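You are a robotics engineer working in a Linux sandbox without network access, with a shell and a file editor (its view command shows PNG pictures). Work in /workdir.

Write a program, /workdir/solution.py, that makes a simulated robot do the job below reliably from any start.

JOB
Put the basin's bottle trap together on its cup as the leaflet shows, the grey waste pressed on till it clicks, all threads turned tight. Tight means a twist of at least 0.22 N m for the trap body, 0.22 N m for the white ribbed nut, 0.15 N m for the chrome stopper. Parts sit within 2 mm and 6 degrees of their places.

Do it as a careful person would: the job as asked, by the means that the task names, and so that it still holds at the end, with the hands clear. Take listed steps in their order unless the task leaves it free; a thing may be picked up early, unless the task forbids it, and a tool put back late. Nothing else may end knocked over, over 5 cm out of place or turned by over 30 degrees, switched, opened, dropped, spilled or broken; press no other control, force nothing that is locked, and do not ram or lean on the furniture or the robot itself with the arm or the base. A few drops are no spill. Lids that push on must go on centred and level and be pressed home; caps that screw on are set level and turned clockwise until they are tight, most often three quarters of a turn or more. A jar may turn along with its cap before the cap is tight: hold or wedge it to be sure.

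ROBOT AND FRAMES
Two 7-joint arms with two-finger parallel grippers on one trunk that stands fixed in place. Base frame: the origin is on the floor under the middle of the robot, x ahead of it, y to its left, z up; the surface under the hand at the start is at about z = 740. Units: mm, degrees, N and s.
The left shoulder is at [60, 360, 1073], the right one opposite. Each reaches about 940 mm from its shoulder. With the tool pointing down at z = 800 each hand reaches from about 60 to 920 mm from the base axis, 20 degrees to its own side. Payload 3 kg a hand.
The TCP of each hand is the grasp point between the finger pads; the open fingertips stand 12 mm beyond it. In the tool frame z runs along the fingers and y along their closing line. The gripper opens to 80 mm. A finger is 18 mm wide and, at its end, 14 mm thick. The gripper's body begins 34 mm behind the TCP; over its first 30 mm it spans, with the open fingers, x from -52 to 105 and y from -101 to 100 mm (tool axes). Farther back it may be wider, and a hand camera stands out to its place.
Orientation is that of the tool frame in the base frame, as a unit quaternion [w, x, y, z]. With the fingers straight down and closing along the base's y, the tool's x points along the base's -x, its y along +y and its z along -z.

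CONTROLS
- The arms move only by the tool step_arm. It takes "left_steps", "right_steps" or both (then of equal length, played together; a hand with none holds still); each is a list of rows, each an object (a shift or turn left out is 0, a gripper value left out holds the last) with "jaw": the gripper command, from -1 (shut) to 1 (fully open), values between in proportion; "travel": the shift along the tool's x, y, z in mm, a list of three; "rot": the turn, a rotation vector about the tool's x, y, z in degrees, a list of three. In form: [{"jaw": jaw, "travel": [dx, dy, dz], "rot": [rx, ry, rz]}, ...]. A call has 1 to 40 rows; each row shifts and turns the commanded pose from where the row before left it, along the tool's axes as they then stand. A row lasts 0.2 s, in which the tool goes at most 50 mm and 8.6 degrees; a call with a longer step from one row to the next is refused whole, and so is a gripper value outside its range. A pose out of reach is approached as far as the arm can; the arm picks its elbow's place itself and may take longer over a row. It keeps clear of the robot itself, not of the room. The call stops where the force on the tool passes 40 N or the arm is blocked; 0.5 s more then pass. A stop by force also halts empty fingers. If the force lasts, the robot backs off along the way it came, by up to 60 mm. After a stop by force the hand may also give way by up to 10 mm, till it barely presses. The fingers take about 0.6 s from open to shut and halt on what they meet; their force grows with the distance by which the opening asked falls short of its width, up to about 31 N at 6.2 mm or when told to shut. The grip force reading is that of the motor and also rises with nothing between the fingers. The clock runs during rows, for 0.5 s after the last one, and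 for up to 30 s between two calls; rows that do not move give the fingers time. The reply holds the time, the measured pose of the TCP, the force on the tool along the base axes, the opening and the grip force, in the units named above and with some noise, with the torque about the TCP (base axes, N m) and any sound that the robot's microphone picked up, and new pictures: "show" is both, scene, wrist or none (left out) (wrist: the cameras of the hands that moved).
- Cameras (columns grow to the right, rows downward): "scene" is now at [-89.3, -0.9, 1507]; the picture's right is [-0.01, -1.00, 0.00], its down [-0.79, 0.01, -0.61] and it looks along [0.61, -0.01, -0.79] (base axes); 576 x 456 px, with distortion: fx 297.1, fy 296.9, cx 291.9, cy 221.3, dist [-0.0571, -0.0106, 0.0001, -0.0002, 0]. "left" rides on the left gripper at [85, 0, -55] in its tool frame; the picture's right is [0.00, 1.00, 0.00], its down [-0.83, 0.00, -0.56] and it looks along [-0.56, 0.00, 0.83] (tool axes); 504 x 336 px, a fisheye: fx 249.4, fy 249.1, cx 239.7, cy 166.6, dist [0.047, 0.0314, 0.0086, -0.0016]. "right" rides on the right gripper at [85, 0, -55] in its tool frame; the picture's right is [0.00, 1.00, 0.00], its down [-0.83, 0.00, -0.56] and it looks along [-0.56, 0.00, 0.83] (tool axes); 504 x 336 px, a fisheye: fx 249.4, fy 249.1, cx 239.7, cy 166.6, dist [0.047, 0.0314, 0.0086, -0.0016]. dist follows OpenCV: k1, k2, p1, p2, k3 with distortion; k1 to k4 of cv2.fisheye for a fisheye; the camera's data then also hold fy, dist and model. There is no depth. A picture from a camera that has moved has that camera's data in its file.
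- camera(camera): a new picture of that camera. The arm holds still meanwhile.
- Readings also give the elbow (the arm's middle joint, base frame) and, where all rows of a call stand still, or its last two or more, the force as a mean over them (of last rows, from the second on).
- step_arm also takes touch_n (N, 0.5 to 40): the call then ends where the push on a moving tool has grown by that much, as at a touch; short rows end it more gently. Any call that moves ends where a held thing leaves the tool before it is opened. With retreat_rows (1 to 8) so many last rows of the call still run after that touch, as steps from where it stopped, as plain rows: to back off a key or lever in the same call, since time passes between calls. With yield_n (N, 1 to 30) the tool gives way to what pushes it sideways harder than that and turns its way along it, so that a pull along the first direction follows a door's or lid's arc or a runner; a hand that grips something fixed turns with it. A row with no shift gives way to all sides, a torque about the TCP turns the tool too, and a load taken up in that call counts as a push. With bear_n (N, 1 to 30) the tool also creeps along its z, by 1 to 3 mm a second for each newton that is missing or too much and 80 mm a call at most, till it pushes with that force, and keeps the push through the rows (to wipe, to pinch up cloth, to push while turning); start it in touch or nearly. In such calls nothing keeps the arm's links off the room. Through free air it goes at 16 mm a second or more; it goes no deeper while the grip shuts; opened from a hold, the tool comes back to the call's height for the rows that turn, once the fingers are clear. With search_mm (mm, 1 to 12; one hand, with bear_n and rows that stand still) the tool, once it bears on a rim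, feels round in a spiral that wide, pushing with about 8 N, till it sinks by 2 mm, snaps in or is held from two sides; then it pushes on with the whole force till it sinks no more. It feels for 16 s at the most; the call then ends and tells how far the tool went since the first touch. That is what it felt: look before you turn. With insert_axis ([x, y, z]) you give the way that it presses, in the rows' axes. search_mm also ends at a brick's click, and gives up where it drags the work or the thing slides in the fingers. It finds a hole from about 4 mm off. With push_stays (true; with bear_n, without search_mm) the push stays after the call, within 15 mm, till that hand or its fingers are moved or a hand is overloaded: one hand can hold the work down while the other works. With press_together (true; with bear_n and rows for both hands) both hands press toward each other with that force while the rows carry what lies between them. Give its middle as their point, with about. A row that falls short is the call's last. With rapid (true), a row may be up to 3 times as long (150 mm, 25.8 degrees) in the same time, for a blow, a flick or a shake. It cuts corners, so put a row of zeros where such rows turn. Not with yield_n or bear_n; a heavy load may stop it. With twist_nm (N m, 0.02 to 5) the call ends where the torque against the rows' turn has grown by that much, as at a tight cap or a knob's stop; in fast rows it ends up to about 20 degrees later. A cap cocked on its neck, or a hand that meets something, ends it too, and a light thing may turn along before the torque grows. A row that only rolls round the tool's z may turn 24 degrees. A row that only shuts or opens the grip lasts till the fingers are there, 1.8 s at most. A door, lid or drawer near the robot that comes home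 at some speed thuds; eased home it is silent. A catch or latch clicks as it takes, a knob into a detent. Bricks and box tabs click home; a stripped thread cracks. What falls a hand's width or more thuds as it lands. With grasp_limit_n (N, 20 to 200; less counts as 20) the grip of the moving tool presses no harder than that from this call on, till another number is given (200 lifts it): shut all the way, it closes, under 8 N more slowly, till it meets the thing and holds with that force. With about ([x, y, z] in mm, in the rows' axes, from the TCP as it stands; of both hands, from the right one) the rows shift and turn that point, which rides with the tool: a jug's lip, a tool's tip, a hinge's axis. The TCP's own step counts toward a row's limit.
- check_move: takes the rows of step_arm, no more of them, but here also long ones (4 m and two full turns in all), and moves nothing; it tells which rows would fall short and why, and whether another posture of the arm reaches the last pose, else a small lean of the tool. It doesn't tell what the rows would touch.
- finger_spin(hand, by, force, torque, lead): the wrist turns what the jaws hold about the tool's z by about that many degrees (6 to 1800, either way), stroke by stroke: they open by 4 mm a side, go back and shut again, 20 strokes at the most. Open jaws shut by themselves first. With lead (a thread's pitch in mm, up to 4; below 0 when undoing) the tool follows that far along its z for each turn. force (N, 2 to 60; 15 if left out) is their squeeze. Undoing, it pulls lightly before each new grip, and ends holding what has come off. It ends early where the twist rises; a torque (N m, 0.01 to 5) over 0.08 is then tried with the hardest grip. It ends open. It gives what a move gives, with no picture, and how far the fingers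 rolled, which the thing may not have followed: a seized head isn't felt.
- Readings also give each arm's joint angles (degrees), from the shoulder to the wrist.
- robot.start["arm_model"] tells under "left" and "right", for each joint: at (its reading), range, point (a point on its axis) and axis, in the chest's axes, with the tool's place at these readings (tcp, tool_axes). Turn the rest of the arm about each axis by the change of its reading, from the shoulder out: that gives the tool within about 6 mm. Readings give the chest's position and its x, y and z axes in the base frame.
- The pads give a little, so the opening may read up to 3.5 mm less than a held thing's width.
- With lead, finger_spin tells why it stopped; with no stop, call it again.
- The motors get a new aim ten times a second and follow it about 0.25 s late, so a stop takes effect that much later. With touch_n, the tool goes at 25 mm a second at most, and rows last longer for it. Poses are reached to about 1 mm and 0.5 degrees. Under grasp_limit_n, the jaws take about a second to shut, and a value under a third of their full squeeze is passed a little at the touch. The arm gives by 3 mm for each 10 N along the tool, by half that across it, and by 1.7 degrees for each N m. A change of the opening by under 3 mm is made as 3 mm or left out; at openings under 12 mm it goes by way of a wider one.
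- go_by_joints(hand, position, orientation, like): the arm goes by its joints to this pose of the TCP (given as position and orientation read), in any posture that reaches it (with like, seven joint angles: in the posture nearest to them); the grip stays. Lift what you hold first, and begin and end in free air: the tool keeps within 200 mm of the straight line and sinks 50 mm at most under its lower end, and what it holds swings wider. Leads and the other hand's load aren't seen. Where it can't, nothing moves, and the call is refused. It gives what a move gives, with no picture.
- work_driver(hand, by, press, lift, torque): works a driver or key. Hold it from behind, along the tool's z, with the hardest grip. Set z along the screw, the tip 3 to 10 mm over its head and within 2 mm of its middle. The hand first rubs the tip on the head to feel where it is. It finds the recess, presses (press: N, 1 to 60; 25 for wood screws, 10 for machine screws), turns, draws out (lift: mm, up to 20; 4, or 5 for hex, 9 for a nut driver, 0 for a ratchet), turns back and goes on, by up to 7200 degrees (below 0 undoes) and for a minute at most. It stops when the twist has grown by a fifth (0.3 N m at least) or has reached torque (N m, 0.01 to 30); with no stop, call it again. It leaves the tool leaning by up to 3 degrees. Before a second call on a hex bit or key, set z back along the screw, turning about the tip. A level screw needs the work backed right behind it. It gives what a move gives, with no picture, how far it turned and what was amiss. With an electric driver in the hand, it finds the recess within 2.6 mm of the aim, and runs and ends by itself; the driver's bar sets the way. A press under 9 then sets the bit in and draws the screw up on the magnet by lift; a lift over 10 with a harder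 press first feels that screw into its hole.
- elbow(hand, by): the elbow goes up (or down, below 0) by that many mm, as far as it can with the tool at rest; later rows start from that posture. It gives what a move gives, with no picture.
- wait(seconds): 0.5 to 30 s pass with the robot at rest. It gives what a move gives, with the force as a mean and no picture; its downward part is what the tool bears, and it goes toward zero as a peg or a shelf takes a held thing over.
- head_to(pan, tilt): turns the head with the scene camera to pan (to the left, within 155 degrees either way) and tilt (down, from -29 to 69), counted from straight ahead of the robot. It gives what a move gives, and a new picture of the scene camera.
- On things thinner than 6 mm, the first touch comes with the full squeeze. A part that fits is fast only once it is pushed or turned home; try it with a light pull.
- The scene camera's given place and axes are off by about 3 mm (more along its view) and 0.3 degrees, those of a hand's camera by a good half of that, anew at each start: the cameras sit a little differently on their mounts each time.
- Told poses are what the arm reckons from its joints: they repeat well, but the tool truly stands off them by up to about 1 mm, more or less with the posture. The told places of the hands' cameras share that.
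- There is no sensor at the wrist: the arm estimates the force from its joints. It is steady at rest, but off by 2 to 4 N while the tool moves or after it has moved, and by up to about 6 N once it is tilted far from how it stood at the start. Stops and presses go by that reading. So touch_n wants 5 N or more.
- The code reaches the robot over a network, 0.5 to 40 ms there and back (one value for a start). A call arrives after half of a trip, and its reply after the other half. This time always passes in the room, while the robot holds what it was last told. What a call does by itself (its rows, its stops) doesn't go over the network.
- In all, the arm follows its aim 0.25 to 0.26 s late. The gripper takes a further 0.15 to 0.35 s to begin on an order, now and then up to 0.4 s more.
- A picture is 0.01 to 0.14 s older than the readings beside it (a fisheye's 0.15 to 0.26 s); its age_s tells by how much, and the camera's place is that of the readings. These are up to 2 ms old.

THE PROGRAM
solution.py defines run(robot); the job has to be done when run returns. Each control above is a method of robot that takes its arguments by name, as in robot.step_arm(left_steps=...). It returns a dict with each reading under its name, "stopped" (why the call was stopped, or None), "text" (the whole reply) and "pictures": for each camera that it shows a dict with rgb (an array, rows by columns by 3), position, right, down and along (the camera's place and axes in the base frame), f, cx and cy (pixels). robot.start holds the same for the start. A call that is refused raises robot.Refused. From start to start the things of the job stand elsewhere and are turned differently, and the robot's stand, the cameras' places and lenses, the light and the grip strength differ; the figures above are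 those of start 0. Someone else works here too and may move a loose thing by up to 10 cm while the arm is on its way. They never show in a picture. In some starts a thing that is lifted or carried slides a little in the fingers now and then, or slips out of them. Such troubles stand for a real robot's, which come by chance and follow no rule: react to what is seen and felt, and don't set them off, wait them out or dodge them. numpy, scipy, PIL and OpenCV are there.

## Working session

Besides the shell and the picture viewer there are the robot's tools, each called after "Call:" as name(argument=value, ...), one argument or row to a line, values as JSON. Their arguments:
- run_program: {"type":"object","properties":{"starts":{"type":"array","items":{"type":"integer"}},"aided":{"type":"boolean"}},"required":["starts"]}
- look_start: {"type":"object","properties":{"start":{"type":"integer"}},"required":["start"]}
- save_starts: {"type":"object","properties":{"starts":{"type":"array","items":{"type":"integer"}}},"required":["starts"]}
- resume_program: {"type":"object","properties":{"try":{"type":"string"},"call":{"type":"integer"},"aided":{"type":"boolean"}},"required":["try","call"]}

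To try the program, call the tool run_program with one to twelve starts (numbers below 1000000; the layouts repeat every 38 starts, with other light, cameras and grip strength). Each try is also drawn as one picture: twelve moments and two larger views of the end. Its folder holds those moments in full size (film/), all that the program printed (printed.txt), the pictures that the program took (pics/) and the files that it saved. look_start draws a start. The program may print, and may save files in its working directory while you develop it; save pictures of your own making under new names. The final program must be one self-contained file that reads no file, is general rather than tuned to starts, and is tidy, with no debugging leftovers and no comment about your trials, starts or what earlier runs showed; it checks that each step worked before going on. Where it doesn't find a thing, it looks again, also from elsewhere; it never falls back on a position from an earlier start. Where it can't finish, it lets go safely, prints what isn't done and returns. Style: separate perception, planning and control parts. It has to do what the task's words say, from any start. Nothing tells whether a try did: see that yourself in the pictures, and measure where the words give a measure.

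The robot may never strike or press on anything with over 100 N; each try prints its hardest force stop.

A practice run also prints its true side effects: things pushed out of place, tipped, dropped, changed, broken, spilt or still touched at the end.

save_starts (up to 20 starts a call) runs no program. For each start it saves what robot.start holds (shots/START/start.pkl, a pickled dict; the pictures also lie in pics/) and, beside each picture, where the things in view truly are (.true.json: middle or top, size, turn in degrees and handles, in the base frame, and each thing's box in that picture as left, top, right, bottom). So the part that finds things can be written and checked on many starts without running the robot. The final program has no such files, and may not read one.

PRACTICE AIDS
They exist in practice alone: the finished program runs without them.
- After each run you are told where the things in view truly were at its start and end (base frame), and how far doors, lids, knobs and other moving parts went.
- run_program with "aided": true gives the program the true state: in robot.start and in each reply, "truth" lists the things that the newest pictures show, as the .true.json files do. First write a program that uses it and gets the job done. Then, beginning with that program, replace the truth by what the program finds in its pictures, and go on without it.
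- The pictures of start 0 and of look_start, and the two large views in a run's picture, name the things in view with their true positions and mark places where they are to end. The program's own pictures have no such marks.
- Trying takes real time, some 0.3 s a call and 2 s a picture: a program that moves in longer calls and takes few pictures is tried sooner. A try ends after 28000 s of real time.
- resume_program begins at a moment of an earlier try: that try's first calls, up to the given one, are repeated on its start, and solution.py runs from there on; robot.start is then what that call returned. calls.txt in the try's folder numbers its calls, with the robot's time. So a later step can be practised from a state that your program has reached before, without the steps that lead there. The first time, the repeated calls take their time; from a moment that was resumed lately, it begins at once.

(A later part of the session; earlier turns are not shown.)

```bash
cd /workdir && cat src/b_search.py; cat dev/dbg.py dev/resume.sh dev/off.py dev/pics.py dev/lg.py dev/ed.py; ls runs | tail -8
```

```text
DIRECTIONS = 8
LOOSE = np.array([3, 3, 4, 8, 8, 8])     # how far a rough pose may be off
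EDGE_TILT = 20            # of a part that stands half on the board
# Brightness, warmth and greenness beside the board's (as logarithms): the lowest and highest usual values.
COLOURS = {'pale': ((0.45, 0.08, 0), (2, 0.2, 0.04)), 'grey': ((-0.2, 0.03, 0), (0.5, 0.08, 0.02)),
           'red': ((-0.6, 0.75, -0.6), (0.2, 1.5, -0.28)), 'blue': ((-0.9, -1.3, -0.08), (0.2, -0.6, 0.05)),
           'black': ((-2, 0, -0.03), (-0.65, 0.15, 0.03))}
PART_COLOURS = {'waste': 'grey', 'seal': 'red', 'washer': 'blue', 'gasket': 'black'}


def edge_maps(image):
    """For each direction: how clear an edge that runs that way is at each pixel."""
    across, down = (cv2.Sobel(image, -1, *order, scale=1 / 8) for order in ((1, 0), (0, 1)))
    add = np.ones((1, 3), np.float32)
    first, second = cv2.transform(down * down - across * across, add), cv2.transform(-2 * across * down, add)
    size = np.hypot(first, second) + 1e-6
    clear = clearness(np.sqrt(size) / (cv2.transform(image, add / 3) + 25))
    maps = [clear * np.maximum((first * np.cos(angle) + second * np.sin(angle)) / size, 0) ** 2
            for angle in np.radians(steps(DIRECTIONS)).astype(np.float32)]
    return np.array([edges - cv2.blur(edges, (11, 11)) for edges in maps])


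def direction_of(ways):
    """The edge map that goes with each way (to the right and down in the picture)."""
    return np.round(np.arctan2(ways[:, 1], ways[:, 0]) / np.pi * DIRECTIONS).astype(int) % DIRECTIONS


def balanced(ways):
    """Weights for stretches of edge, such that long straight runs count for less."""
    lengths, directions = norm(ways), direction_of(ways)
    return lengths / np.sqrt(np.bincount(directions, lengths)[directions] + 1e-6)


def colour_maps(view, board):
    """How like each of the parts' colours each pixel is."""
    pixels = view.project(plan_grid(board, BOARD_HALF - 10, 12))
    shown = view.shows(pixels) & (pixels[..., 1] < 0.7 * view.size[1])
    if shown.sum() < 12:
        return np.full((len(COLOURS),) + view.tone.shape[:2], 0.5, np.float32)
    mix = np.array([[1 / 3, 1 / 3, 1 / 3], [1, 0, -1], [-0.5, 1, -0.5]], np.float32)
    colour = cv2.transform(view.tone - np.median(sample(view.tone, pixels)[shown], 0), mix)
    return np.array([np.exp(-(((colour - np.clip(colour, *usual)) / [0.35, 0.12, 0.12]) ** 2).sum(-1))
                     for usual in COLOURS.values()], np.float32)


def colour_of(name):
    return list(COLOURS).index(PART_COLOURS.get(name, 'pale'))


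def view_worth(view, points, pixels):
    """How well a view shows each point: from above, from near, and clear of the fingers."""
    sight = view.eye - points
    clear = view.shows(pixels) & (pixels[..., 1] < 0.7 * view.size[1])
    return (clear * 250 ** 2 * sight[..., 2] ** 4 / (sight ** 2).sum(-1) ** 3).astype(np.float32)


def rest_poses(name):
    """The ways in which a part may lie, with its middle over the origin and its lowest point at 0."""
    shape, poses = SHAPES[name], []
    for tilt in REST_TILTS[name] + ((EDGE_TILT,) if shape.height < 60 else ()):
        lying = tilt % 180 > 0
        rolls = (-90, 90) if name == 'body' and lying else (0,)
        headings = steps(int(shape.reach * 0.6) if lying or name == 'body' else 1)
        poses += [turn(Z, heading) @ turn(Y, tilt) @ turn(Z, roll) @ shift(*-shape.middle)
                  for heading in headings for roll in rolls]
    return [moved(pose, -carry(pose, shape.hull)[:, 2].min() * Z) for pose in poses]


class Survey:
    """The edges and colours that some views agree on, in a stack of plans over an area of the table."""

    CELL = np.array([2.0, 2.0, 5.0])
    BORDER = 32

    def __init__(self, views, world, frame, half):
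        self.world, self.frame = world, moved(frame, (TABLE_Z - frame[2, 3]) * Z)
        grid = plan_grid(self.frame, np.add(half, self.BORDER * self.CELL[0]), self.CELL[0])
        self.spots = grid[self.BORDER:-self.BORDER, self.BORDER:-self.BORDER]
        self.colours = {view: colour_maps(view, world.board) for view in views}
        self.plans = []
        for level in np.arange(0, 110, self.CELL[2]):
            points, cues, worths = grid + level * Z, 0, 0
            for view, maps in self.colours.items():
                pixels = view.project(points)
                worth = view_worth(view, points, pixels)
                cues += worth * np.array([*edge_maps(sample(view.smooth, pixels)), *(sample(m, pixels) for m in maps)])
                worths += worth
            self.plans.append(cues / np.maximum(worths, 0.02))

    def gather(self, points, cues, weights):
        """For each spot: the weighted mean of the cues at these offsets from it."""
        rows, columns = self.spots.shape[:2]
        total = np.zeros((rows, columns), np.float32)
        cells = np.round(points / self.CELL).astype(int) + [self.BORDER, self.BORDER, 0]
        for (row, column, level), cue, weight in zip(cells, cues, weights / weights.sum()):
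            cv2.scaleAdd(self.plans[level][cue, row:row + rows, column:column + columns], weight, total, total)
        return total

    def match(self, name, pose):
        """For each spot: how well the part, seen from above in this pose, fits there."""
        shape, eye = SHAPES[name], carry(inverse(pose), 300 * Z[None])[0]
        points, ways = shape.outline(eye)
        ways = ways @ pose[1::-1, :3].T
        skin = shape.skin[~shape.hides(shape.skin, eye)]
        edges = self.gather(carry(pose, points), direction_of(ways), balanced(ways))
        colour = self.gather(carry(pose, skin), [DIRECTIONS + colour_of(name)] * len(skin), np.ones(len(skin)))
        return edges * (0.25 + colour)

    def likely_poses(self, name, free, count=16):
        """The best few poses of the part, with no more than two of a kind at one spot."""
        past, found = self.world.past_board(self.spots), []
        floors = {TABLE_Z: past > -15, BOARD_Z: past < 30}
        if name in ON_RAILS:
            floors[RAIL_Z] = past < 0
        for rest in rest_poses(name):
            on_edge = abs(tilt_of(rest) - EDGE_TILT) < 1
            for floor, allowed in ({TABLE_Z: abs(past) < 25} if on_edge else floors).items():
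                pose = moved(rest, (floor - TABLE_Z) * Z)
                score = self.match(name, pose) * (allowed & free)
                for _ in range(5):
                    row, column = np.unravel_index(score.argmax(), score.shape)
                    found.append((score[row, column], self.spots[row, column], pose))
                    cv2.circle(score, (column, row), 12, 0, -1)
        kept = []
        for _, spot, pose in sorted(found, key=lambda entry: -entry[0]):
            rivals = [other for place, other in kept if norm(place - spot) < 30 and abs(tilt_of(pose) - tilt_of(other)) < 1]
            if len(rivals) < 2 and all(norm(pose - other).max() > 0.7 for other in rivals):
                kept.append((spot, pose))
            if len(kept) == count:
                break
        return [moved(self.frame, spot - self.frame[:3, 3]) @ pose for spot, pose in kept]


def fitness(shape, pose, views, blockers=()):
    """0 to 1: the share of the shape's outline that lies on clear edges in the views."""
    found, seen = 0.0, 0.0
    for trace in traces(shape, pose, views, blockers):
        offsets, clear = trace.nearest_edges(2)
        share = trace.lengths.sum() / trace.whole_length
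        found += share * np.average(clear * np.exp(-(offsets / 1.2) ** 2),
                                    weights=balanced(trace.normals * trace.lengths[:, None]))
        seen += share
    return found / max(seen, 0.4)


def colour_match(name, pose, views, colours):
    shape, matches = SHAPES[name], [[0.5]]
    for view in views:
        skin = shape.skin[~shape.hides(shape.skin, carry(inverse(pose), view.eye[None])[0])]
        pixels = view.project(carry(pose, skin))
        if view.shows(pixels).any():
            matches.append(sample(colours[view][colour_of(name)], pixels[None, view.shows(pixels)])[0])
    return np.concatenate(matches).mean()


def settle(name, pose, views, world):
    """Fits a part that rests on the table, the board or its rails: its fitness and its pose."""
    shape = SHAPES[name]
    free = fit(shape, leap(shape, pose, views, LOOSE), views, LOOSE)
    middle, hull = Thing(shape, free).middle, carry(free, shape.hull)
    sunk = (world.floor_at(hull) - hull[:, 2]).max()
    straddles = np.ptp(world.floor_at(hull)) > 0
    belief = 0.95 if straddles and abs(sunk) < 4 else 0.7
    tilt = min(REST_TILTS[name], key=lambda rest: abs(rest - tilt_of(free)))
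    side = np.cross(Z, free[:3, 2])
    resting = spun(free, side / (norm(side) + 1e-12), tilt - tilt_of(free), middle)
    lowest = carry(resting, shape.hull)[:, 2].min()
    floor = world.floor_at(middle)
    if name in ON_RAILS and lowest > (BOARD_Z + RAIL_Z) / 2:
        floor = RAIL_Z
    resting = fit(shape, moved(resting, (floor - lowest) * Z), views, (3, 3, 0, 0, 0, 6))
    return max((belief * fitness(shape, free, views), free), (fitness(shape, resting, views), resting),
               key=lambda fit: fit[0])


def sightings(name, poses, views, world, colours):
    """(score, Thing) for each of the rough poses, once fitted to the views that show it best."""
    found = []
    for pose in poses:
        middle = Thing(SHAPES[name], pose).middle
        worth = {view: view_worth(view, middle, view.project(middle)) for view in views}
        best = [view for view in sorted(views, key=worth.get)[-3:] if worth[view] > 0.02]
        if best:
            score, pose = settle(name, pose, best, world)
            found.append((score * (0.4 + 0.6 * colour_match(name, pose, best, colours)), Thing(SHAPES[name], pose)))
    return found


def overlap(first, second):
    """Whether two things take up the same ground."""
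    plans = [cv2.convexHull(carry(thing.pose, thing.shape.hull)[:, :2].astype(np.float32))
             for thing in (first, second)]
    return cv2.intersectConvexConvex(*plans)[0] > 0.3 * min(map(cv2.contourArea, plans))


def find_parts(views, world, names, frame, half):
    """{name: (score, Thing)}: the set of sightings in an area that explains the views best."""
    survey = Survey(views, world, frame, half)
    free = world.things_distance(survey.spots + 15 * Z, but=names) > 8
    others = [thing for name, thing in world.things.items() if name not in names]
    sets = [(0.0, {})]
    for name in names:
        options = [(score, thing) for score, thing
                   in sightings(name, survey.likely_poses(name, free), views, world, survey.colours)
                   if not any(overlap(thing, other) for other in others)]
        sets += [(total + score * thing.shape.reach, {**found, name: (score, thing)})
                 for total, found in sets for score, thing in options
                 if not any(norm(thing.middle - other.middle) < 90 and overlap(thing, other) for _, other in found.values())]
        sets = sorted(sets, key=lambda entry: -entry[0])[:60]
    return sets[0][1]


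def study_part(views, world, name, near, half=36):
    """(score, Thing) for one part in close views, whichever way it lies; None if it isn't about there."""
    found = find_parts(views, world, [name], moved(world.board, near - world.board[:3, 3]), (half, half))
    if not found:
        return None
    shape, middle = SHAPES[name], found[name][1].middle
    poses = [moved(rest, middle - Thing(shape, rest).middle) for rest in rest_poses(name)]
    poses += [moved(found[name][1].pose, offset) for offset in circle(10, 0, 8)]
    poses = sorted((leap(shape, pose, views, LOOSE) for pose in poses), key=lambda pose: -fitness(shape, pose, views))
    colours = {view: colour_maps(view, world.board) for view in views}
    return max([found[name]] + sightings(name, poses[:4], views, world, colours), key=lambda sighting: sighting[0])


# ---- development harness ----
import pickle, sys, time, traceback
np.set_printoptions(suppress=True,linewidth=200)
SHORT={'trap cup':'cup','red seal':'seal','trap body':'body','chrome pipe':'pipe','blue washer':'washer','white ribbed nut':'nut','grey waste':'waste','black gasket':'gasket','chrome strainer':'strainer','chrome stopper':'stopper','trap parts board':'board','trap leaflet':'leaflet'}
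DBG=dict(n=0,log=[],views=[],truth={},states={},part=None,fitter=None)
def _chain():
    f=sys._getframe(2); out=[]
    while f and f.f_code.co_name!='run':
        if f.f_code.co_name not in('play','go','work','fit_part','_fit_part','_look','_call','finish_part'): out.append(f.f_code.co_name)
        f=f.f_back
    return '>'.join(out[::-1])
_call0=Rig.call
def _call(self,control,**kw):
    DBG['n']+=1
    r=_call0(self,control,**kw)
    side=kw.get('hand') or ('left' if 'left_steps' in kw else 'right')
    for t in r.get('truth') or []: DBG['truth'][SHORT.get(t['name'],t['name'])]=t
    tr=''
    if r.get('pictures'):
        for n in dict.fromkeys((DBG['part'],'cup')):
            t=DBG['truth'].get(n)
            if t: tr+=f" |{n} {[int(v) for v in t['centre'][:2]]} z{[int(v) for v in t['foot_top_z']]} t{t['tilt']:.0f} y{t['yaw']:.0f}"
    R=self.readings
    DBG['log'].append(f"{DBG['n']} {R['time']:.0f}s {DBG['part']} {_chain()} {side[0]} {R[side+'_position']} F{R[side+'_ft_force']} Tz{R[side+'_ft_torque'][2]} g{R[side+'_finger_gap']}/{R[side+'_grip_force']:.0f} q{R[side+'_joint angles'][6]:.0f}"
        .replace(', ',' ')+(f" STOP {r['stopped'].split(': ',1)[-1][:40]}" if r.get('stopped') else '')+(f" HEARD {r['heard']}" if r.get('heard') else '')+tr)
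    return r
Rig.call=_call
_look0=Hand.look
def _look(self,*a,**k):
    v=_look0(self,*a,**k); pic=dict(self.rig.readings['pictures'][self.side]); pic['rgb']=cv2.imencode('.png',pic['rgb'])[1]
    W=self.rig.world
    DBG['views'].append(dict(n=DBG['n'],part=DBG['part'],tag=_chain(),pic=pic,side=self.side,tool=self.pose,mount=self.mount,gap=self.gap,truth=dict(DBG['truth']),
        things={n:t.pose.copy() for n,t in W.things.items()},load=self.load and self.load.pose.copy(),board=W.board,leaflet=W.leaflet,wall=W.wall))
    return v
Hand.look=_look
_print0=print
def print(*a,**k):
    DBG['log'].append('## '+' '.join(map(str,a)))
    if not str(a[0]).startswith('   '): _print0(DBG['n'],*a,**k)
def note(*a): DBG['log'].append('## '+' '.join(map(str,a)))
def _wrap(name,show):
    f=globals()[name]
    def g(*a,**k):
        r=f(*a,**k); note(name,show(r,*a)); return r
    globals()[name]=g
_wrap('find_load',lambda r,v,n,l,*_:f"d{(r.pose-l.pose)[:3,3].round(1)} at{r.pose[:3,3].round(1)} lean {lean_of(r.pose):.1f} fit {fitness(r.shape,v.tool@r.pose,[v]):.2f}")
_wrap('find_top',lambda r,v,t,*_:f"{r[0]:.2f} at{r[1][:2,3].round(1)} d{(r[1]-t.pose)[:2,3].round(1)}")
_wrap('find_trap',lambda r,v,t,*_:f"{r[0]:.2f} at{r[1][:2,3].round(1)} d{(r[1]-t.pose)[:2,3].round(1)} yaw {heading_of(r[1][:3,0]):.0f}")
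_wrap('study_part',lambda r,*_: r and f"{r[0]:.2f} at{r[1].middle.round(1)} tilt {tilt_of(r[1].pose):.0f}")
_fit_part0=Fitter.fit_part
def _fit_part(self,name,*a,**k):
    DBG['part']=name; DBG['fitter']=self; W=self.world
    DBG['states'][DBG['n']]=dict(part=name,board=W.board,leaflet=W.leaflet,wall=W.wall,rails=[r.pose for r in W.rails],things={n:t.pose.copy() for n,t in W.things.items()},
        loose=list(self.lookout.loose),done=list(self.done),hands=[(h.mount,h.parked,h.parked_bulk) for h in self.rig.hands],
        start={k:v for k,v in DBG['start'].items() if k in('arm_model','chest position','chest axes')})
    note('BEGIN',name,'cpu %.0f'%time.process_time())
    return _fit_part0(self,name,*a,**k)
Fitter.fit_part=_fit_part
_run0=run
def run(robot):
    DBG['start']=dict(robot.start)
    try:
        if 'STATE' in globals(): _resume(robot)
        _run0(robot)
    except Exception: _print0(traceback.format_exc()[-900:])
    finally:
        open('log.txt','w').write('\n'.join(DBG['log'])+'\n'); pickle.dump(DBG['views'],open('views.pkl','wb')); pickle.dump(DBG['states'],open('states.pkl','wb'))
        _print0('calls',DBG['n'],'pictures',len(DBG['views']),'cpu %.0f'%time.process_time())
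def _resume(robot):
    S=pickle.loads(STATE); DBG['n']=S['n']; DBG['start'].update(S['start']); robot.start.update(S['start'])
    robot.start['pictures']={'left':None,'right':None}; globals()['find_mount']=lambda p:None
    init=Fitter.__init__
    def _init(self,rig):
        init(self,rig); W=self.world
        W.board,W.leaflet,W.wall=S['board'],S['leaflet'],S['wall']; W.rails=[Thing(RAILS,p) for p in S['rails']]
        W.things={n:Thing(SHAPES[n],p) for n,p in S['things'].items()}; self.lookout.loose=S['loose']; self.done=S['done']
        for n in list(PARTS)[1:]:
            if n not in S['loose']: self.trap.shape=self.trap.shape.topped(SHAPES[n],PARTS[n].seat)
        for h,(m,p,b) in zip(rig.hands,S['hands']): h.mount,h.parked,h.parked_bulk=m,p,b
    Fitter.__init__=_init; Lookout.read_room=lambda self:None
    skip=list(S['done']); S['done'].clear(); fp=Fitter.fit_part
    Fitter.fit_part=lambda self,name,*a,**k: None if name in skip else fp(self,name,*a,**k)
#!/bin/sh
# usage: resume.sh runs/NNN_startS CALL [extra.py]
cd /workdir; python - "$1" "$2" > /tmp/state.py <<'P'
import pickle,sys
S=pickle.load(open(sys.argv[1]+'/states.pkl','rb'))[int(sys.argv[2])]; S['n']=int(sys.argv[2]); print('\nSTATE=',repr(pickle.dumps(S)))
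P
sh dev/build.sh dev/dbg.py /tmp/state.py $3
import sys,os,time; sys.path.insert(0,'/workdir/dev'); os.chdir('/workdir')
import glob
exec(''.join(open(f).read() for f in sorted(glob.glob('src/[a-z]_*.py'))))
from data import sheet,label,tile
import pics
np.set_printoptions(suppress=True,linewidth=200,precision=2)
def views(r):
    out={}
    for d in pics.load(r):
        v=View(d['pic'],d['tool'],d['mount'],d['gap']); v.d=d; v.n=d['n']; out[v.n]=v
    return out
def stack(upto,incl=True):
    s=SHAPES['cup']; N=list(PARTS)
    for n in N[1:N.index(upto)+incl]: s=s.topped(SHAPES[n],PARTS[n].seat)
    return s
def world_of(v):
    W=World(); d=v.d; W.board,W.leaflet,W.wall=d['board'],d['leaflet'],d['wall']; W.things={n:Thing(SHAPES[n],p) for n,p in d['things'].items()}
    if d['part'] not in(None,'cup') and 'cup' in W.things: W.things['cup'].shape=stack(d['part'],False)
    return W
def over(v,shape,pose,text='',half=80,scale=3,blockers=(),centre=None):
    return tile(v,Thing(shape,pose).middle if centre is None else centre,Trace(shape,pose,v,blockers).pixels,half,scale,f'{v.n} {text}')
import sys,pickle,cv2,numpy as np,glob; sys.path.insert(0,'/workdir/dev')
from data import sheet,label
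def run_dir(r): return sorted(glob.glob(f'/workdir/runs/{r}' if '_' in r else f'/workdir/runs/*_start{r}'))[-1]
def load(r):
    V=pickle.load(open(run_dir(r)+'/views.pkl','rb'))
    for v in V: v['pic']['rgb']=cv2.imdecode(v['pic']['rgb'],1)
    return V
if __name__=='__main__':
    ims=[]
    for a in sys.argv[1:]:
        r,ns=a.split(':'); V=load(r)
        for n in ns.split(','):
            z=n.endswith('z'); v=min(V,key=lambda v:abs(v['n']-int(n.rstrip('z')))); im=(255*(v['pic']['rgb']/255)**0.7).astype(np.uint8)
            if z: im=cv2.resize(im[150:318,126:378],(504,336),interpolation=cv2.INTER_CUBIC)
            ims.append(label(im,f"{r} {v['n']} {v['part']} {v['tag'][-30:]}"))
    sheet(ims,min(3,len(ims)) if len(ims)!=4 else 2)
import sys,re,glob
for a in sys.argv[1:]:
    r,rs=a.split(':'); d=sorted(glob.glob(f'/workdir/runs/{r}' if '_' in r else f'/workdir/runs/*_start{r}'))[-1]; n=0; print('--',d[14:])
    R=[[int(x) for x in (q.split('-')*2)[:2]] for q in rs.split(',')]
    for l in open(d+'/log.txt'):
        if not l.startswith('##'):
            n=int(l.split()[0]); w=l.split(' ',4); l=f"{w[0]} {'>'.join(w[3].split('>')[-2:])} {w[4]}"
        if any(lo<=n<=hi for lo,hi in R): print(l.rstrip().replace('the force on the tool changed by as much','touch')[:200])
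def sub(f,a,b,n=1):
    f='/workdir/'+(f if '/' in f else 'src/'+f+'.py'); s=open(f).read(); assert s.count(a)==n,(f,a[:70],s.count(a)); open(f,'w').write(s.replace(a,b))
def between(f,a,b,new):
    f='/workdir/'+(f if '/' in f else 'src/'+f+'.py'); s=open(f).read(); assert s.count(a)==1,(a,s.count(a)); i=s.index(a); j=s.index(b,i+1) if b else len(s); open(f,'w').write(s[:i]+new+s[j:])
040_start18
040_start9
041_start0
041_start12
041_start18
041_start19
041_start31
041_start7
```

```bash
cd /workdir && for r in 041_start12 041_start0; do echo "-- $r"; grep -n "^##" runs/$r/log.txt | cut -c1-150 | grep -v "find_load\|study_part" | head -90; done
```

```text
-- 041_start12
22:## BEGIN cup cpu 19
41:## BEGIN seal cpu 22
63:## find_top 0.55 at[640.  153.5] d[0.7 0.9]
67:##    landed seal 0.9
73:##    press seal 7.4
79:## find_trap 0.59 at[640.9 155.1] d[0.9 1.6] yaw 55
80:##    inspect seal 0.73 [-0.2 -0.  -3. ] 0.7
81:## BEGIN body cpu 25
121:## find_top 0.64 at[640.7 154.9] d[-0.2 -0.2]
125:##    landed body -0.2
129:##    stroke 1 [-0.  -0.3  0.7] 4.1 0.54
135:##    stroke 2 [ 1.  -1.3  1.3] 3.3 0.57
141:##    stroke 3 [ 0.6 -0.6  1.2] 3.1 0.56
147:##    stroke 4 [ 0.7 -1.6  0.7] 2.5 0.57
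158:## find_trap 0.50 at[641.  151.4] d[-2.4 -1.2] yaw 166
159:##    inspect body 0.69 [-1.2 -0.4  2.4] 0.4
187:##    twists [0.   0.12 0.08 0.12 0.12 0.12 0.1  0.12 0.18 0.23 0.26 0.16 0.18 0.24 0.29 0.16]
197:## BEGIN pipe cpu 39
214:## find_top 0.59 at[641.3 151.2] d[ 0.8 -0.4]
218:##    landed pipe 2.9
224:##    press pipe 2.9
230:## find_trap 0.51 at[642.1 150.5] d[ 0.9 -0.6] yaw 118
231:##    inspect pipe 0.7 [ 0.3 -0.3  2.6] 0.3
234:##    press pipe 2.9
240:## find_trap 0.54 at[641.5 150.5] d[-0.6 -0.1] yaw 115
241:##    inspect pipe 0.79 [-0.1  0.4  2.6] 1.2
244:##    press pipe 2.8
250:## find_trap 0.51 at[643.3 150.4] d[ 1.8 -0.1] yaw 115
251:##    inspect pipe 0.72 [-0.4 -0.3  2.6] 0.6
254:##    press pipe 2.8
256:## BEGIN washer cpu 44
275:## find_top 0.53 at[643.8 150.4] d[ 0.5 -0. ]
279:##    landed washer 2.5
285:##    press washer 2.8
291:## find_trap 0.50 at[644.6 149.4] d[ 0.7 -1. ] yaw 118
292:##    inspect washer 0.7 [0.7 0.1 2.8] 1.8
295:##    press washer 2.8
301:## find_trap 0.52 at[643.4 149.5] d[-1.2  0.1] yaw 115
302:##    inspect washer 0.76 [-0.4 -1.   2.5] 0.3
305:##    press washer 2.9
311:## find_trap 0.48 at[645.4 148.7] d[ 2.  -0.8] yaw 118
312:##    inspect washer 0.71 [ 0.8 -0.   3.2] 2.3
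315:##    press washer 2.7
317:## BEGIN nut cpu 50
337:## find_top 0.56 at[645.3 149.6] d[-0.1  0.9]
341:## While fitting the white ribbed nut: the white ribbed nut stuck 3 mm too high.
345:## While fitting the white ribbed nut: the left hand was stopped: stopped in row 8 (left hand): the force on the tool passed its limit at 52 N (th
348:## While fitting the white ribbed nut: the left hand was stopped: stopped (left hand): the force on the tool passed its limit at 156 N (the readin
349:## Trouble the white ribbed nut could not be fitted
-- 041_start0
22:## BEGIN cup cpu 19
41:## BEGIN seal cpu 23
60:## find_top 0.57 at[435.4 -10.7] d[-1.   0.4]
64:##    landed seal 0.1
70:##    press seal 0.1
76:## find_trap 0.75 at[436.3 -12.2] d[ 0.9 -1.4] yaw -26
77:##    inspect seal 0.69 [0.1 0.1 0.6] 1.4
78:## BEGIN body cpu 25
115:## find_top 0.73 at[436.2 -12.3] d[-0.1 -0.1]
119:##    landed body -0.7
123:##    stroke 1 [ 0.  -0.7 -0.2] 3.5 0.62
129:##    stroke 2 [ 0.3 -1.2  0.3] 2.0 0.63
135:##    stroke 3 [-0.3 -1.   0.2] 0.3 0.65
141:##    stroke 4 [-0.2 -1.3  0.1] -1.0 0.65
151:## find_trap 0.68 at[435.7 -17.4] d[ 0.6 -0.2] yaw 142
152:##    inspect body 0.7 [ 0.2  0.4 -0.8] 0.1
167:##    twists [0.   0.38 0.58 0.49]
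176:## BEGIN pipe cpu 38
196:## find_top 0.52 at[436.7 -17. ] d[0.8 0.3]
200:##    landed pipe 0.2
206:##    press pipe 0.7
212:## find_trap 0.61 at[438.1 -17. ] d[ 1.4 -0. ] yaw 133
213:##    inspect pipe 0.78 [ 0.4 -0.5  0.1] 0.2
214:## BEGIN washer cpu 42
234:## find_top 0.55 at[437.7 -16. ] d[-0.4  1.1]
238:##    landed washer 0.2
244:##    press washer 36.5
250:## find_trap 0.53 at[437.7 -17.3] d[-0.  -1.3] yaw 133
251:##    inspect washer 0.63 [-0.  -0.3 -7.3] 1.1
252:## BEGIN nut cpu 45
273:## find_top 0.53 at[440.7 -15.7] d[3.  1.6]
277:## While fitting the white ribbed nut: the white ribbed nut stuck 53 mm too high.
284:## BEGIN nut cpu 50
301:## find_top 0.51 at[440.6 -15.9] d[-0.2 -0.2]
305:## While fitting the white ribbed nut: the white ribbed nut stuck 43 mm too high.
312:## BEGIN nut cpu 54
329:## find_top 0.45 at[439.1 -15.1] d[-1.4  0.8]
333:## While fitting the white ribbed nut: the white ribbed nut stuck 42 mm too high.
334:## Trouble the white ribbed nut could not be fitted
```

```bash
cd /workdir && python dev/lg.py 041_start12:62-80 041_start0:232-251 041_start12:120-196 | cut -c1-190
```

```text
-- 041_start12
62 come_over>travel r [640.1 153.3 826.7] F[-1.1 0.4 1.5] Tz0.11 g46.9/0 q16
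63 press>feel r [641.8 155.1 810.4] F[0.0 0.6 1.9] Tz0.25 g46.9/0 q16 STOP touch
##    press seal 7.4
64 press_home>move r [642.2 155.4 826.2] F[-1.3 -0.4 -0.5] Tz0.13 g46.9/0 q16
65 look_at>travel r [635.0 150.2 879.7] F[0.9 -0.6 0.2] Tz0.16 g46.9/0 q13
66 look_at>look r [635.1 150.3 879.8] F[0.5 -0.4 0.3] Tz0.17 g46.9/0 q14 |seal [641, 155] z[786, 802] t12 y-66 |cup [641, 155] z[750, 802] t0 y24
67 look_at>travel r [643.1 148.1 880.1] F[-0.3 -0.8 1.8] Tz-0.03 g46.9/0 q-83
68 look_at>look r [643.0 148.1 880.1] F[-0.4 -0.6 1.9] Tz-0.02 g46.9/0 q-82 |seal [641, 155] z[786, 802] t12 y-66 |cup [641, 155] z[750, 802] t0 y24
## find_trap 0.59 at[640.9 155.1] d[0.9 1.6] yaw 55
##    inspect seal 0.73 [-0.2 -0.  -3. ] 0.7
## BEGIN body cpu 25
69 park>travel r [588.6 -98.1 1116.6] F[-0.1 0.5 1.5] Tz0.0 g46.9/0 q-36
70 park>travel r [379.9 -300.3 1150.3] F[0.0 0.9 1.6] Tz0.0 g46.9/0 q10
71 park>set_gap r [379.9 -300.1 1150.2] F[0.0 0.8 1.8] Tz0.06 g80.0/0 q10
72 look_at>travel l [564.5 479.9 905.7] F[-0.9 0.2 0.4] Tz-0.06 g79.4/0 q-34
73 look_at>look l [564.9 480.7 905.5] F[-0.7 0.4 1.2] Tz0.15 g79.4/0 q-34 |body [561, 499] z[733, 810] t90 y48 |cup [641, 155] z[750, 802] t0 y24
74 look_at>travel l [527.5 449.4 899.4] F[0.3 -0.1 0.7] Tz0.06 g79.4/0 q73
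75 look_at>look l [527.5 449.6 899.3] F[0.3 -0.1 0.6] Tz0.04 g79.4/0 q73 |body [561, 499] z[733, 810] t90 y48 |cup [641, 155] z[750, 802] t0 y24
## study_part 0.56 at[551.  487.8 775.5] tilt 90
76 pick>set_gap l [527.5 449.6 899.3] F[0.3 -0.1 0.7] Tz0.04 g56.4/0 q73
77 pick>travel l [606.2 440.2 817.3] F[-0.4 -0.6 0.1] Tz-0.3 g56.4/0 q-30
78 pick>look l [606.1 440.4 817.4] F[-0.4 -0.6 0.2] Tz-0.32 g56.4/0 q-30 |body [561, 499] z[733, 810] t90 y48 |cup [641, 155] z[750, 802] t0 y24
79 pick>move l [595.2 448.9 802.9] F[1.1 -0.5 -1.0] Tz-0.16 g56.4/0 q-29
80 pick>feel l [576.8 464.7 778.2] F[0.7 -0.4 0.3] Tz-0.11 g56.4/0 q-28
-- 041_start0
232 set_down>move r [562.8 210.0 831.2] F[-1.2 1.2 -2.1] Tz0.03 g66.0/0 q-40
## BEGIN nut cpu 50
233 look_at>travel r [563.6 207.6 862.7] F[-1.0 0.3 -1.8] Tz-0.02 g66.0/0 q-41
234 look_at>look r [563.7 207.8 863.1] F[-0.4 0.6 -1.2] Tz-0.03 g66.0/0 q-41 |nut [563, 210] z[750, 772] t0 y-150 |cup [437, -17] z[750, 802] t0 y80
235 look_at>travel r [539.2 209.0 860.8] F[-0.3 0.7 -0.3] Tz0.03 g66.0/0 q60
236 look_at>look r [539.2 209.1 860.8] F[-0.1 0.9 -0.5] Tz0.0 g66.0/0 q59 |nut [563, 210] z[750, 772] t0 y-150 |cup [437, -17] z[750, 802] t0 y80
## study_part 0.68 at[563.3 209.4 761. ] tilt 0
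237 pick>travel r [563.5 209.6 831.7] F[0.0 2.2 -0.6] Tz-0.02 g66.0/0 q-31
238 pick>look r [563.4 209.7 831.6] F[0.0 2.0 -0.4] Tz-0.04 g66.0/0 q-31 |nut [563, 210] z[750, 772] t0 y-150 |cup [437, -17] z[750, 802] t0 y80
239 pick>move r [563.4 209.5 811.3] F[0.1 1.8 0.2] Tz-0.01 g66.0/0 q-31
240 pick>feel r [563.2 209.1 776.9] F[-1.1 1.1 -3.0] Tz0.08 g66.0/0 q-31
241 grip>set_gap r [563.2 209.1 776.9] F[-1.0 1.0 -3.0] Tz0.07 g49.9/31 q-31
242 pick>look r [563.2 209.6 832.3] F[0.5 1.3 -1.1] Tz-0.07 g49.9/31 q-31 |nut [563, 210] z[805, 827] t0 y-150 |cup [437, -17] z[750, 802] t0 y80
## find_load d[ 0.  0. -0.] at[-0.3  0.  26.6] lean 0.0 fit 0.57
243 hover>travel r [473.1 -45.8 1018.3] F[-0.2 2.1 -0.7] Tz-0.1 g49.9/31 q80
244 travel>move r [473.7 -45.5 968.0] F[1.0 0.9 -0.7] Tz0.0 g49.9/31 q80
245 hover>look r [473.7 -45.6 968.0] F[1.0 1.0 -0.8] Tz0.01 g49.9/31 q80 |nut [474, -46] z[941, 963] t0 y88 |cup [437, -17] z[750, 802] t0 y80
## find_load d[ 0.1  0.  -0. ] at[-0.2  0.  26.6] lean 0.0 fit 0.53
## find_top 0.51 at[440.6 -15.9] d[-0.2 -0.2]
246 put_on>move r [440.0 -15.1 967.8] F[0.7 0.9 -1.4] Tz-0.07 g49.9/31 q85
247 bring_over>creep r [440.4 -15.9 953.8] F[1.2 3.3 -1.4] Tz-0.09 g49.9/31 q85
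248 press>feel r [440.4 -15.5 941.5] F[0.9 -0.8 0.2] Tz-0.04 g49.9/30 q85 STOP touch
## While fitting the white ribbed nut: the white ribbed nut stuck 43 mm too high.
249 rise>move r [440.8 -16.0 993.8] F[-0.3 1.3 -1.5] Tz-0.17 g49.9/31 q85
250 set_down>travel r [562.4 209.8 831.6] F[0.8 0.3 -1.3] Tz0.03 g49.9/32 q-41
251 rise>move r [562.6 209.9 796.6] F[1.1 0.5 -1.6] Tz0.07 g49.9/31 q-40
-- 041_start12
120 grip>set_gap l [641.7 153.7 870.8] F[1.5 0.1 -0.2] Tz-0.15 g40.3/36 q86
121 screw_down l [642.3 153.9 870.5] F[1.0 1.8 1.8] Tz-0.15 g40.3/36 q-159
122 let_go>set_gap l [642.6 154.1 869.4] F[1.3 1.8 -0.3] Tz-0.12 g56.2/0 q-159
123 screw_down>look l [642.3 154.1 869.8] F[0.3 1.2 0.9] Tz-0.13 g56.2/0 q4 |body [648, 168] z[795, 879] t0 y70 |cup [643, 154] z[750, 802] t0 y47
##    stroke 4 [ 0.7 -1.6  0.7] 2.5 0.57
124 screw_down l [643.1 152.7 870.3] F[0.4 1.2 -0.2] Tz-0.38 g56.2/0 q87
125 grip>set_gap l [643.0 152.3 870.2] F[-0.3 0.7 0.5] Tz-0.18 g40.3/36 q87
126 screw_down l [643.3 151.8 870.3] F[0.8 -0.2 1.5] Tz-0.21 g40.3/36 q-159
127 let_go>set_gap l [643.4 152.6 868.9] F[1.1 2.1 -0.5] Tz-0.27 g57.2/0 q-159
128 rise>move l [643.0 152.7 924.0] F[0.8 1.9 0.4] Tz-0.15 g57.2/0 q-162
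129 look_at>travel l [679.2 151.5 992.9] F[0.7 1.3 -0.8] Tz-0.16 g57.2/0 q-162
130 travel>move l [679.0 151.4 943.0] F[0.8 0.2 -0.1] Tz-0.32 g57.2/0 q-163
131 look_at>look l [678.8 151.4 942.5] F[1.1 1.1 -0.3] Tz-0.32 g57.2/0 q-163 |body [628, 157] z[795, 879] t0 y160 |cup [643, 152] z[750, 802] t0 y-169
132 look_at>travel l [644.4 188.8 942.7] F[-0.3 0.4 0.5] Tz-0.06 g57.2/0 q-93
133 look_at>look l [644.3 188.5 942.5] F[-0.4 0.2 0.3] Tz-0.06 g57.2/0 q-93 |body [628, 157] z[795, 879] t0 y160 |cup [643, 152] z[750, 802] t0 y-169
## find_trap 0.50 at[641.  151.4] d[-2.4 -1.2] yaw 166
##    inspect body 0.69 [-1.2 -0.4  2.4] 0.4
134 come_over>travel l [641.2 150.9 894.8] F[2.0 2.4 -0.3] Tz-0.17 g57.2/0 q-24
135 tighten l [641.1 150.8 894.7] F[1.5 2.1 0.4] Tz-0.11 g57.2/0 q-30
136 tighten>feel l [640.9 151.3 868.2] F[0.4 0.8 0.1] Tz-0.1 g57.2/0 q-29
137 grip>set_gap l [640.6 151.6 868.5] F[1.0 0.8 2.3] Tz-0.15 g40.7/36 q-29
138 tighten>travel r [527.6 -114.6 1121.9] F[-0.6 -0.7 -0.6] Tz0.05 g80.0/0 q32
139 tighten>travel r [677.5 25.2 1016.3] F[0.8 -1.3 -1.8] Tz0.33 g80.0/0 q54
140 travel>move r [678.0 24.3 837.2] F[-3.4 -2.0 -0.7] Tz-0.15 g80.0/0 q44
141 rise>move l [640.5 151.3 913.7] F[0.6 3.3 -1.7] Tz-0.25 g40.7/36 q-29
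142 tighten>move r [656.6 100.3 827.0] F[-1.0 -2.0 -2.0] Tz0.09 g80.0/0 q44
143 tighten>feel r [642.2 148.4 821.0] F[-1.7 -1.6 -1.7] Tz-0.06 g80.0/0 q45
144 tighten>set_gap r [642.3 147.5 821.1] F[-2.2 -2.2 -1.4] Tz-0.17 g52.8/36 q45
145 tighten>twist l [640.4 151.3 913.3] F[-0.1 2.4 -0.8] Tz-0.28 g40.7/36 q-29
146 tighten>twist l [640.3 151.6 912.6] F[-0.6 1.2 -1.3] Tz-0.09 g40.7/36 q-32
147 tighten>twist l [640.4 151.7 913.0] F[0.1 0.6 -2.6] Tz-0.24 g40.7/36 q-35
148 tighten>twist l [640.5 151.6 913.0] F[-1.9 0.2 -2.8] Tz-0.14 g40.7/35 q-38
149 tighten>twist l [640.5 151.5 912.6] F[-1.3 1.3 -1.1] Tz-0.14 g40.7/36 q-41
150 tighten>twist l [640.5 151.6 912.6] F[1.1 0.6 -1.9] Tz-0.16 g40.7/36 q-43
151 tighten>twist l [640.6 151.8 913.0] F[1.0 0.4 -2.2] Tz-0.23 g40.7/36 q-46
152 tighten>twist l [640.6 151.7 913.0] F[1.1 0.4 -2.5] Tz-0.17 g40.7/36 q-49
153 tighten>twist l [640.6 151.6 912.9] F[1.3 0.4 -2.4] Tz-0.05 g40.7/36 q-52
154 tighten>twist l [640.7 151.8 912.6] F[0.5 1.0 -1.0] Tz0.08 g40.7/36 q-55
155 tighten>twist l [640.8 151.4 912.9] F[0.2 1.8 -2.0] Tz0.16 g40.7/36 q-58
156 tighten>twist l [640.8 151.5 912.9] F[1.1 2.6 -2.4] Tz-0.04 g40.7/36 q-60
157 tighten>twist l [640.8 151.5 913.0] F[1.6 1.4 -3.7] Tz-0.05 g40.7/36 q-63
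158 tighten>twist l [640.8 151.7 912.5] F[0.4 0.2 -1.3] Tz-0.01 g40.7/36 q-66
159 tighten>twist l [641.2 151.5 913.0] F[0.1 0.3 -2.5] Tz0.12 g40.7/36 q-69
160 tighten>twist l [641.1 151.4 913.0] F[-1.0 1.7 -3.2] Tz-0.12 g40.7/36 q-72
##    twists [0.   0.12 0.08 0.12 0.12 0.12 0.1  0.12 0.18 0.23 0.26 0.16 0.18 0.24 0.29 0.16]
161 tighten>set_gap r [642.4 147.5 820.9] F[-1.8 -2.9 -1.3] Tz-0.25 g79.6/0 q45
162 tighten>move r [678.2 23.6 836.9] F[-1.3 -1.3 -1.7] Tz0.09 g79.6/0 q44
163 rise>move l [641.3 151.3 876.0] F[-0.7 1.4 -1.1] Tz-0.06 g40.7/36 q-71
164 tighten>feel l [640.6 151.6 868.4] F[1.6 2.1 0.5] Tz-0.11 g40.7/35 q-71 STOP touch
165 let_go>set_gap l [640.5 151.6 868.3] F[1.9 2.0 0.2] Tz-0.1 g56.6/0 q-71
166 rise>move l [640.5 151.3 923.2] F[0.2 0.9 -2.0] Tz-0.16 g56.6/0 q-72
167 travel>move r [679.8 22.0 1097.5] F[-1.9 -1.9 -0.5] Tz-0.17 g79.6/0 q61
168 park>travel r [523.7 -114.8 1148.0] F[-1.7 -0.2 0.8] Tz0.17 g79.6/0 q36
169 park>travel r [379.8 -299.9 1150.3] F[1.1 0.1 2.6] Tz0.39 g79.6/0 q10
## BEGIN pipe cpu 39
170 look_at>travel l [551.3 -133.4 907.7] F[0.4 2.2 -0.6] Tz-0.06 g56.6/0 q-56
171 look_at>look l [551.2 -133.1 907.6] F[-0.1 2.0 0.5] Tz-0.06 g56.6/0 q-56 |pipe [551, -168] z[750, 842] t0 y-117 |cup [641, 151] z[750, 802] t0 y-170
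172 look_at>travel l [584.9 -169.4 908.1] F[-0.7 -0.3 -1.7] Tz-0.23 g56.6/0 q-138
173 look_at>look l [584.9 -169.3 908.1] F[-0.8 -0.2 -1.7] Tz-0.21 g56.6/0 q-138 |pipe [551, -168] z[750, 842] t0 y-117 |cup [641, 151] z[750, 802] t0 y-170
## study_part 0.35 at[ 550.7 -167.3  795.3] tilt 1
174 pick>set_gap l [584.8 -169.3 908.1] F[-0.8 -0.2 -1.5] Tz-0.22 g46.5/0 q-138
175 pick>travel l [551.9 -167.1 887.0] F[1.9 1.0 -1.1] Tz-0.15 g46.5/0 q-116
176 pick>look l [551.9 -167.0 887.0] F[1.7 1.5 -0.4] Tz-0.13 g46.5/0 q-116 |pipe [551, -168] z[750, 842] t0 y-117 |cup [641, 151] z[750, 802] t0 y-170
177 pick>move l [551.3 -167.4 866.3] F[1.0 1.2 -0.3] Tz-0.02 g46.5/0 q-116
178 pick>feel l [550.8 -167.7 831.9] F[0.4 0.1 0.5] Tz-0.17 g46.5/0 q-116
179 grip>set_gap l [550.7 -167.7 831.7] F[0.4 0.0 0.4] Tz-0.14 g31.9/36 q-116
180 pick>look l [551.3 -167.2 886.5] F[0.7 0.6 -0.6] Tz-0.2 g31.9/36 q-116 |pipe [551, -167] z[805, 897] t0 y-117 |cup [641, 151] z[750, 802] t0 y-170
## find_load d[ 0.3  0.  -0. ] at[ 0.8  0.  82.4] lean 0.0 fit 0.64
181 hover>travel l [673.2 119.9 975.9] F[2.1 2.8 0.4] Tz-0.29 g31.9/37 q-23
182 hover>look l [673.1 119.7 975.6] F[1.9 2.6 0.3] Tz-0.3 g31.9/36 q-23 |pipe [673, 120] z[894, 986] t1 y2 |cup [641, 151] z[750, 802] t0 y-170
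## find_load d[ 0.3  0.  -0. ] at[ 1.1  0.  82.4] lean 0.0 fit 0.63
## find_top 0.59 at[641.3 151.2] d[ 0.8 -0.4]
183 put_on>move l [640.4 150.6 975.6] F[0.9 1.5 -1.3] Tz0.04 g31.9/36 q-24
184 bring_over>creep l [641.8 150.7 961.5] F[1.1 1.1 -0.3] Tz-0.12 g31.9/37 q-24
185 press>feel l [642.2 150.0 916.3] F[2.5 0.8 0.5] Tz-0.14 g31.9/36 q-24 STOP touch
##    landed pipe 2.9
186 let_go>set_gap l [642.1 150.0 916.3] F[2.7 0.5 0.3] Tz-0.15 g46.9/0 q-24
187 rise>move l [641.6 150.3 950.9] F[1.3 0.0 0.5] Tz-0.26 g46.9/0 q-24
188 come_over>set_gap l [641.5 150.3 950.8] F[1.2 0.2 0.7] Tz-0.2 g14.1/0 q-24
189 come_over>travel l [640.6 150.7 944.9] F[1.0 0.7 -1.3] Tz-0.09 g14.1/0 q21
190 press>feel l [642.0 150.4 937.9] F[0.3 1.9 1.8] Tz-0.09 g14.1/0 q20 STOP touch
##    press pipe 2.9
191 press_home>move l [640.5 150.6 943.6] F[1.4 1.5 0.3] Tz-0.11 g14.1/0 q20
192 look_at>travel l [593.8 151.4 987.5] F[0.6 -0.2 0.1] Tz-0.25 g14.1/0 q32
193 look_at>look l [593.9 151.7 987.8] F[0.7 0.3 -0.4] Tz-0.24 g14.1/0 q32 |pipe [642, 151] z[834, 926] t0 y2 |cup [642, 151] z[750, 802] t0 y-169
194 look_at>travel l [641.7 198.5 988.0] F[1.4 1.5 0.8] Tz-0.15 g14.1/0 q-91
195 look_at>look l [641.6 198.4 987.9] F[1.3 1.3 0.9] Tz-0.24 g14.1/0 q-91 |pipe [642, 151] z[834, 926] t0 y2 |cup [642, 151] z[750, 802] t0 y-169
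## find_trap 0.51 at[642.1 150.5] d[ 0.9 -0.6] yaw 118
##    inspect pipe 0.7 [ 0.3 -0.3  2.6] 0.3
196 come_over>travel l [641.8 150.3 945.1] F[0.8 0.9 0.0] Tz-0.02 g14.1/0 q-72
```

```bash
cd /workdir && for r in 041_start0 041_start12 041_start7 041_start18 041_start19 041_start31; do echo "-- $r"; grep -B7 -A3 "landed washer\|landed seal" runs/$r/log.txt | grep -v "hover>travel\|come_over\|put_on>move\|^--" | sed 's/the force on the tool changed by as much/touch/' | cut -c1-170 ; done | head -100
```

```text
-- 041_start0
52 105s seal put_on>hover>look l [481.9 -33.3 834.1] F[-0.7 -0.8 1.6] Tz0.02 g5.1/19 q-12 |seal [462, -47] z[820, 825] t0 y-17 |cup [435, -11] z[750, 802] t0 y-11
## find_load d[ 0.   0.2 -0. ] at[ -0.2 -24.6  13.8] lean 0.0 fit 0.57
## find_top 0.57 at[435.4 -10.7] d[-1.   0.4]
54 107s seal put_on>bring_over>creep l [456.0 3.4 819.9] F[-0.1 -1.6 1.5] Tz-0.01 g5.1/19 q-14
55 110s seal put_on>press>feel l [455.7 3.5 814.3] F[0.0 -1.0 1.5] Tz-0.07 g5.1/19 q-13 STOP touch
##    landed seal 0.1
56 111s seal let_go>set_gap l [455.6 3.5 814.3] F[-0.2 -1.4 1.2] Tz-0.08 g16.1/0 q-13
57 112s seal rise>move l [455.2 3.7 849.6] F[-0.5 -1.4 1.1] Tz-0.04 g16.1/0 q-13
193 379s washer put_on>hover>look l [477.0 -45.3 957.7] F[-0.1 -2.9 0.5] Tz0.03 g5.5/18 q-13 |washer [462, -54] z[942, 951] t0 y46 |cup [437, -17] z[750, 802] t0 y80
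## find_load d[-0.  -0.1  0. ] at[ -0.4 -17.5  16.3] lean 0.0 fit 0.57
## find_top 0.55 at[437.7 -16. ] d[-0.4  1.1]
195 381s washer put_on>bring_over>creep l [451.7 -6.5 943.4] F[-0.2 -2.0 1.8] Tz0.02 g5.5/19 q-14
196 384s washer put_on>press>feel l [452.4 -6.1 935.4] F[-0.6 -2.3 1.1] Tz0.13 g5.5/19 q-15 STOP touch
##    landed washer 0.2
197 385s washer let_go>set_gap l [452.4 -6.1 935.4] F[-0.6 -2.3 0.6] Tz0.13 g15.6/0 q-15
198 386s washer rise>move l [452.4 -6.1 969.4] F[0.8 -1.6 0.7] Tz0.0 g15.6/0 q-15
-- 041_start12
55 110s seal put_on>hover>look r [635.6 203.3 833.1] F[-0.3 0.0 0.6] Tz0.07 g4.9/22 q-20 |seal [658, 193] z[820, 825] t0 y-66 |cup [640, 154] z[750, 802] t0 y24
## find_load d[-0.2 -0.1 -0. ] at[ -0.5 -24.8  13.7] lean 0.0 fit 0.47
## find_top 0.55 at[640.  153.5] d[0.7 0.9]
57 112s seal put_on>bring_over>creep r [617.4 163.2 818.9] F[-0.7 -0.9 1.7] Tz0.33 g4.9/22 q-22
58 115s seal put_on>press>feel r [617.8 163.6 814.3] F[-0.6 -0.1 2.1] Tz0.24 g4.9/22 q-22 STOP touch
##    landed seal 0.9
59 116s seal let_go>set_gap r [617.8 163.6 814.3] F[-0.5 -0.2 2.2] Tz0.26 g16.0/0 q-22
60 117s seal rise>move r [617.4 163.7 849.1] F[-0.6 0.2 1.1] Tz0.11 g16.0/0 q-22
227 445s washer put_on>hover>look l [688.3 135.5 957.4] F[1.7 1.7 -0.8] Tz-0.06 g5.3/20 q-20 |washer [677, 123] z[942, 952] t2 y168 |cup [644, 150] z[750, 802] t0 y-169
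## find_load d[-0.1 -0.1  0. ] at[ -0.8 -17.7  16.3] lean 0.0 fit 0.59
## find_top 0.53 at[643.8 150.4] d[ 0.5 -0. ]
229 448s washer put_on>bring_over>creep l [654.9 164.0 943.5] F[1.4 0.4 0.1] Tz-0.13 g5.3/19 q-22
230 450s washer put_on>press>feel l [655.2 164.2 937.8] F[1.3 0.7 -0.8] Tz-0.15 g5.3/20 q-22 STOP touch
##    landed washer 2.5
231 451s washer let_go>set_gap l [654.3 164.5 938.2] F[2.1 1.1 0.0] Tz-0.15 g16.3/0 q-22
232 452s washer rise>move l [655.0 164.4 972.7] F[-0.7 1.7 -0.7] Tz-0.01 g16.3/0 q-22
-- 041_start7
52 116s seal put_on>hover>look l [752.1 78.4 836.5] F[0.2 1.1 -0.9] Tz-0.1 g4.7/20 q-22 |seal [735, 61] z[823, 828] t0 y-113 |cup [703, 91] z[750, 802] t0 y-7
## find_load d[-0.1 -0.  -0. ] at[ -0.4 -24.9  13.8] lean 0.0 fit 0.48
## find_top 0.35 at[703.1  92.5] d[-0.3  0.3]
54 118s seal put_on>bring_over>creep l [720.1 109.9 822.4] F[-1.3 0.9 0.8] Tz-0.08 g4.7/20 q-24
55 121s seal put_on>press>feel l [720.2 110.0 814.3] F[0.1 1.4 0.7] Tz-0.1 g4.9/20 q-24 STOP touch
##    landed seal -2.6
56 122s seal let_go>set_gap l [720.2 109.9 814.2] F[-0.2 1.2 0.4] Tz-0.07 g15.9/0 q-24
57 123s seal rise>move l [720.3 109.7 849.3] F[0.1 0.2 -2.6] Tz-0.12 g15.9/0 q-24
-- 041_start18
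52 108s seal put_on>hover>look l [745.7 52.9 834.2] F[-1.7 -1.1 -0.3] Tz-0.13 g5.0/19 q-20 |seal [729, 37] z[820, 826] t1 y-22 |cup [697, 69] z[750, 802] t0 y-161
## find_load d[ 0.1  0.  -0. ] at[ -0.1 -24.6  13.8] lean 0.0 fit 0.53
## find_top 0.58 at[696.5  68.1] d[0.1 1. ]
54 110s seal put_on>bring_over>creep l [713.7 86.0 819.7] F[-1.5 -0.6 0.2] Tz-0.04 g5.0/19 q-22
55 113s seal put_on>press>feel l [713.9 86.1 814.3] F[-1.1 -1.1 0.7] Tz-0.04 g5.0/20 q-22 STOP touch
##    landed seal 0.1
56 114s seal let_go>set_gap l [713.8 86.0 814.3] F[-0.9 -1.4 0.5] Tz-0.06 g15.9/0 q-22
57 115s seal rise>move l [713.6 85.7 848.4] F[0.8 -0.1 -0.3] Tz-0.09 g15.9/0 q-22
-- 041_start19
49 100s seal put_on>hover>look r [565.3 -70.5 834.0] F[-0.3 -0.3 0.8] Tz0.03 g4.9/21 q-21 |seal [584, -86] z[820, 826] t0 y-139 |cup [556, -121] z[750, 802] t0 y-48
## find_load d[-0.1 -0.  -0. ] at[ -0.6 -25.   13.7] lean 0.0 fit 0.58
## find_top 0.58 at[ 556.3 -121. ] d[ 0.4 -0.6]
51 102s seal put_on>bring_over>creep r [536.9 -105.6 820.0] F[-0.7 0.5 0.5] Tz0.1 g4.9/20 q-23
52 105s seal put_on>press>feel r [537.0 -105.5 814.6] F[1.7 -0.4 0.9] Tz-0.01 g4.9/21 q-23 STOP touch
##    landed seal 0.2
53 106s seal let_go>set_gap r [537.0 -105.5 814.5] F[1.8 -0.5 0.6] Tz-0.01 g16.0/0 q-23
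54 107s seal rise>move r [536.7 -105.6 848.2] F[0.7 0.6 0.0] Tz0.07 g16.0/0 q-22
-- 041_start31
52 111s seal put_on>hover>look l [690.2 -36.6 833.2] F[-1.2 1.7 1.2] Tz-0.11 g5.2/20 q-12 |seal [673, -54] z[819, 825] t0 y-129 |cup [641, -22] z[750, 802] t0 y138
## find_load d[-0.2 -0.1 -0. ] at[ -0.3 -24.7  13.5] lean 0.0 fit 0.56
## find_top 0.59 at[640.8 -21.5] d[-0.3  0.5]
54 113s seal put_on>bring_over>creep l [657.9 -3.6 819.9] F[-0.4 1.7 0.9] Tz0.04 g5.2/19 q-12
55 116s seal put_on>press>feel l [658.0 -3.2 814.4] F[0.4 1.8 0.7] Tz0.04 g5.2/19 q-12 STOP touch
##    landed seal 0.2
56 117s seal let_go>set_gap l [658.0 -3.2 814.3] F[0.4 1.8 0.2] Tz0.06 g15.9/0 q-12
57 118s seal rise>move l [658.1 -3.7 849.4] F[0.8 1.2 0.3] Tz-0.06 g15.9/0 q-12
```

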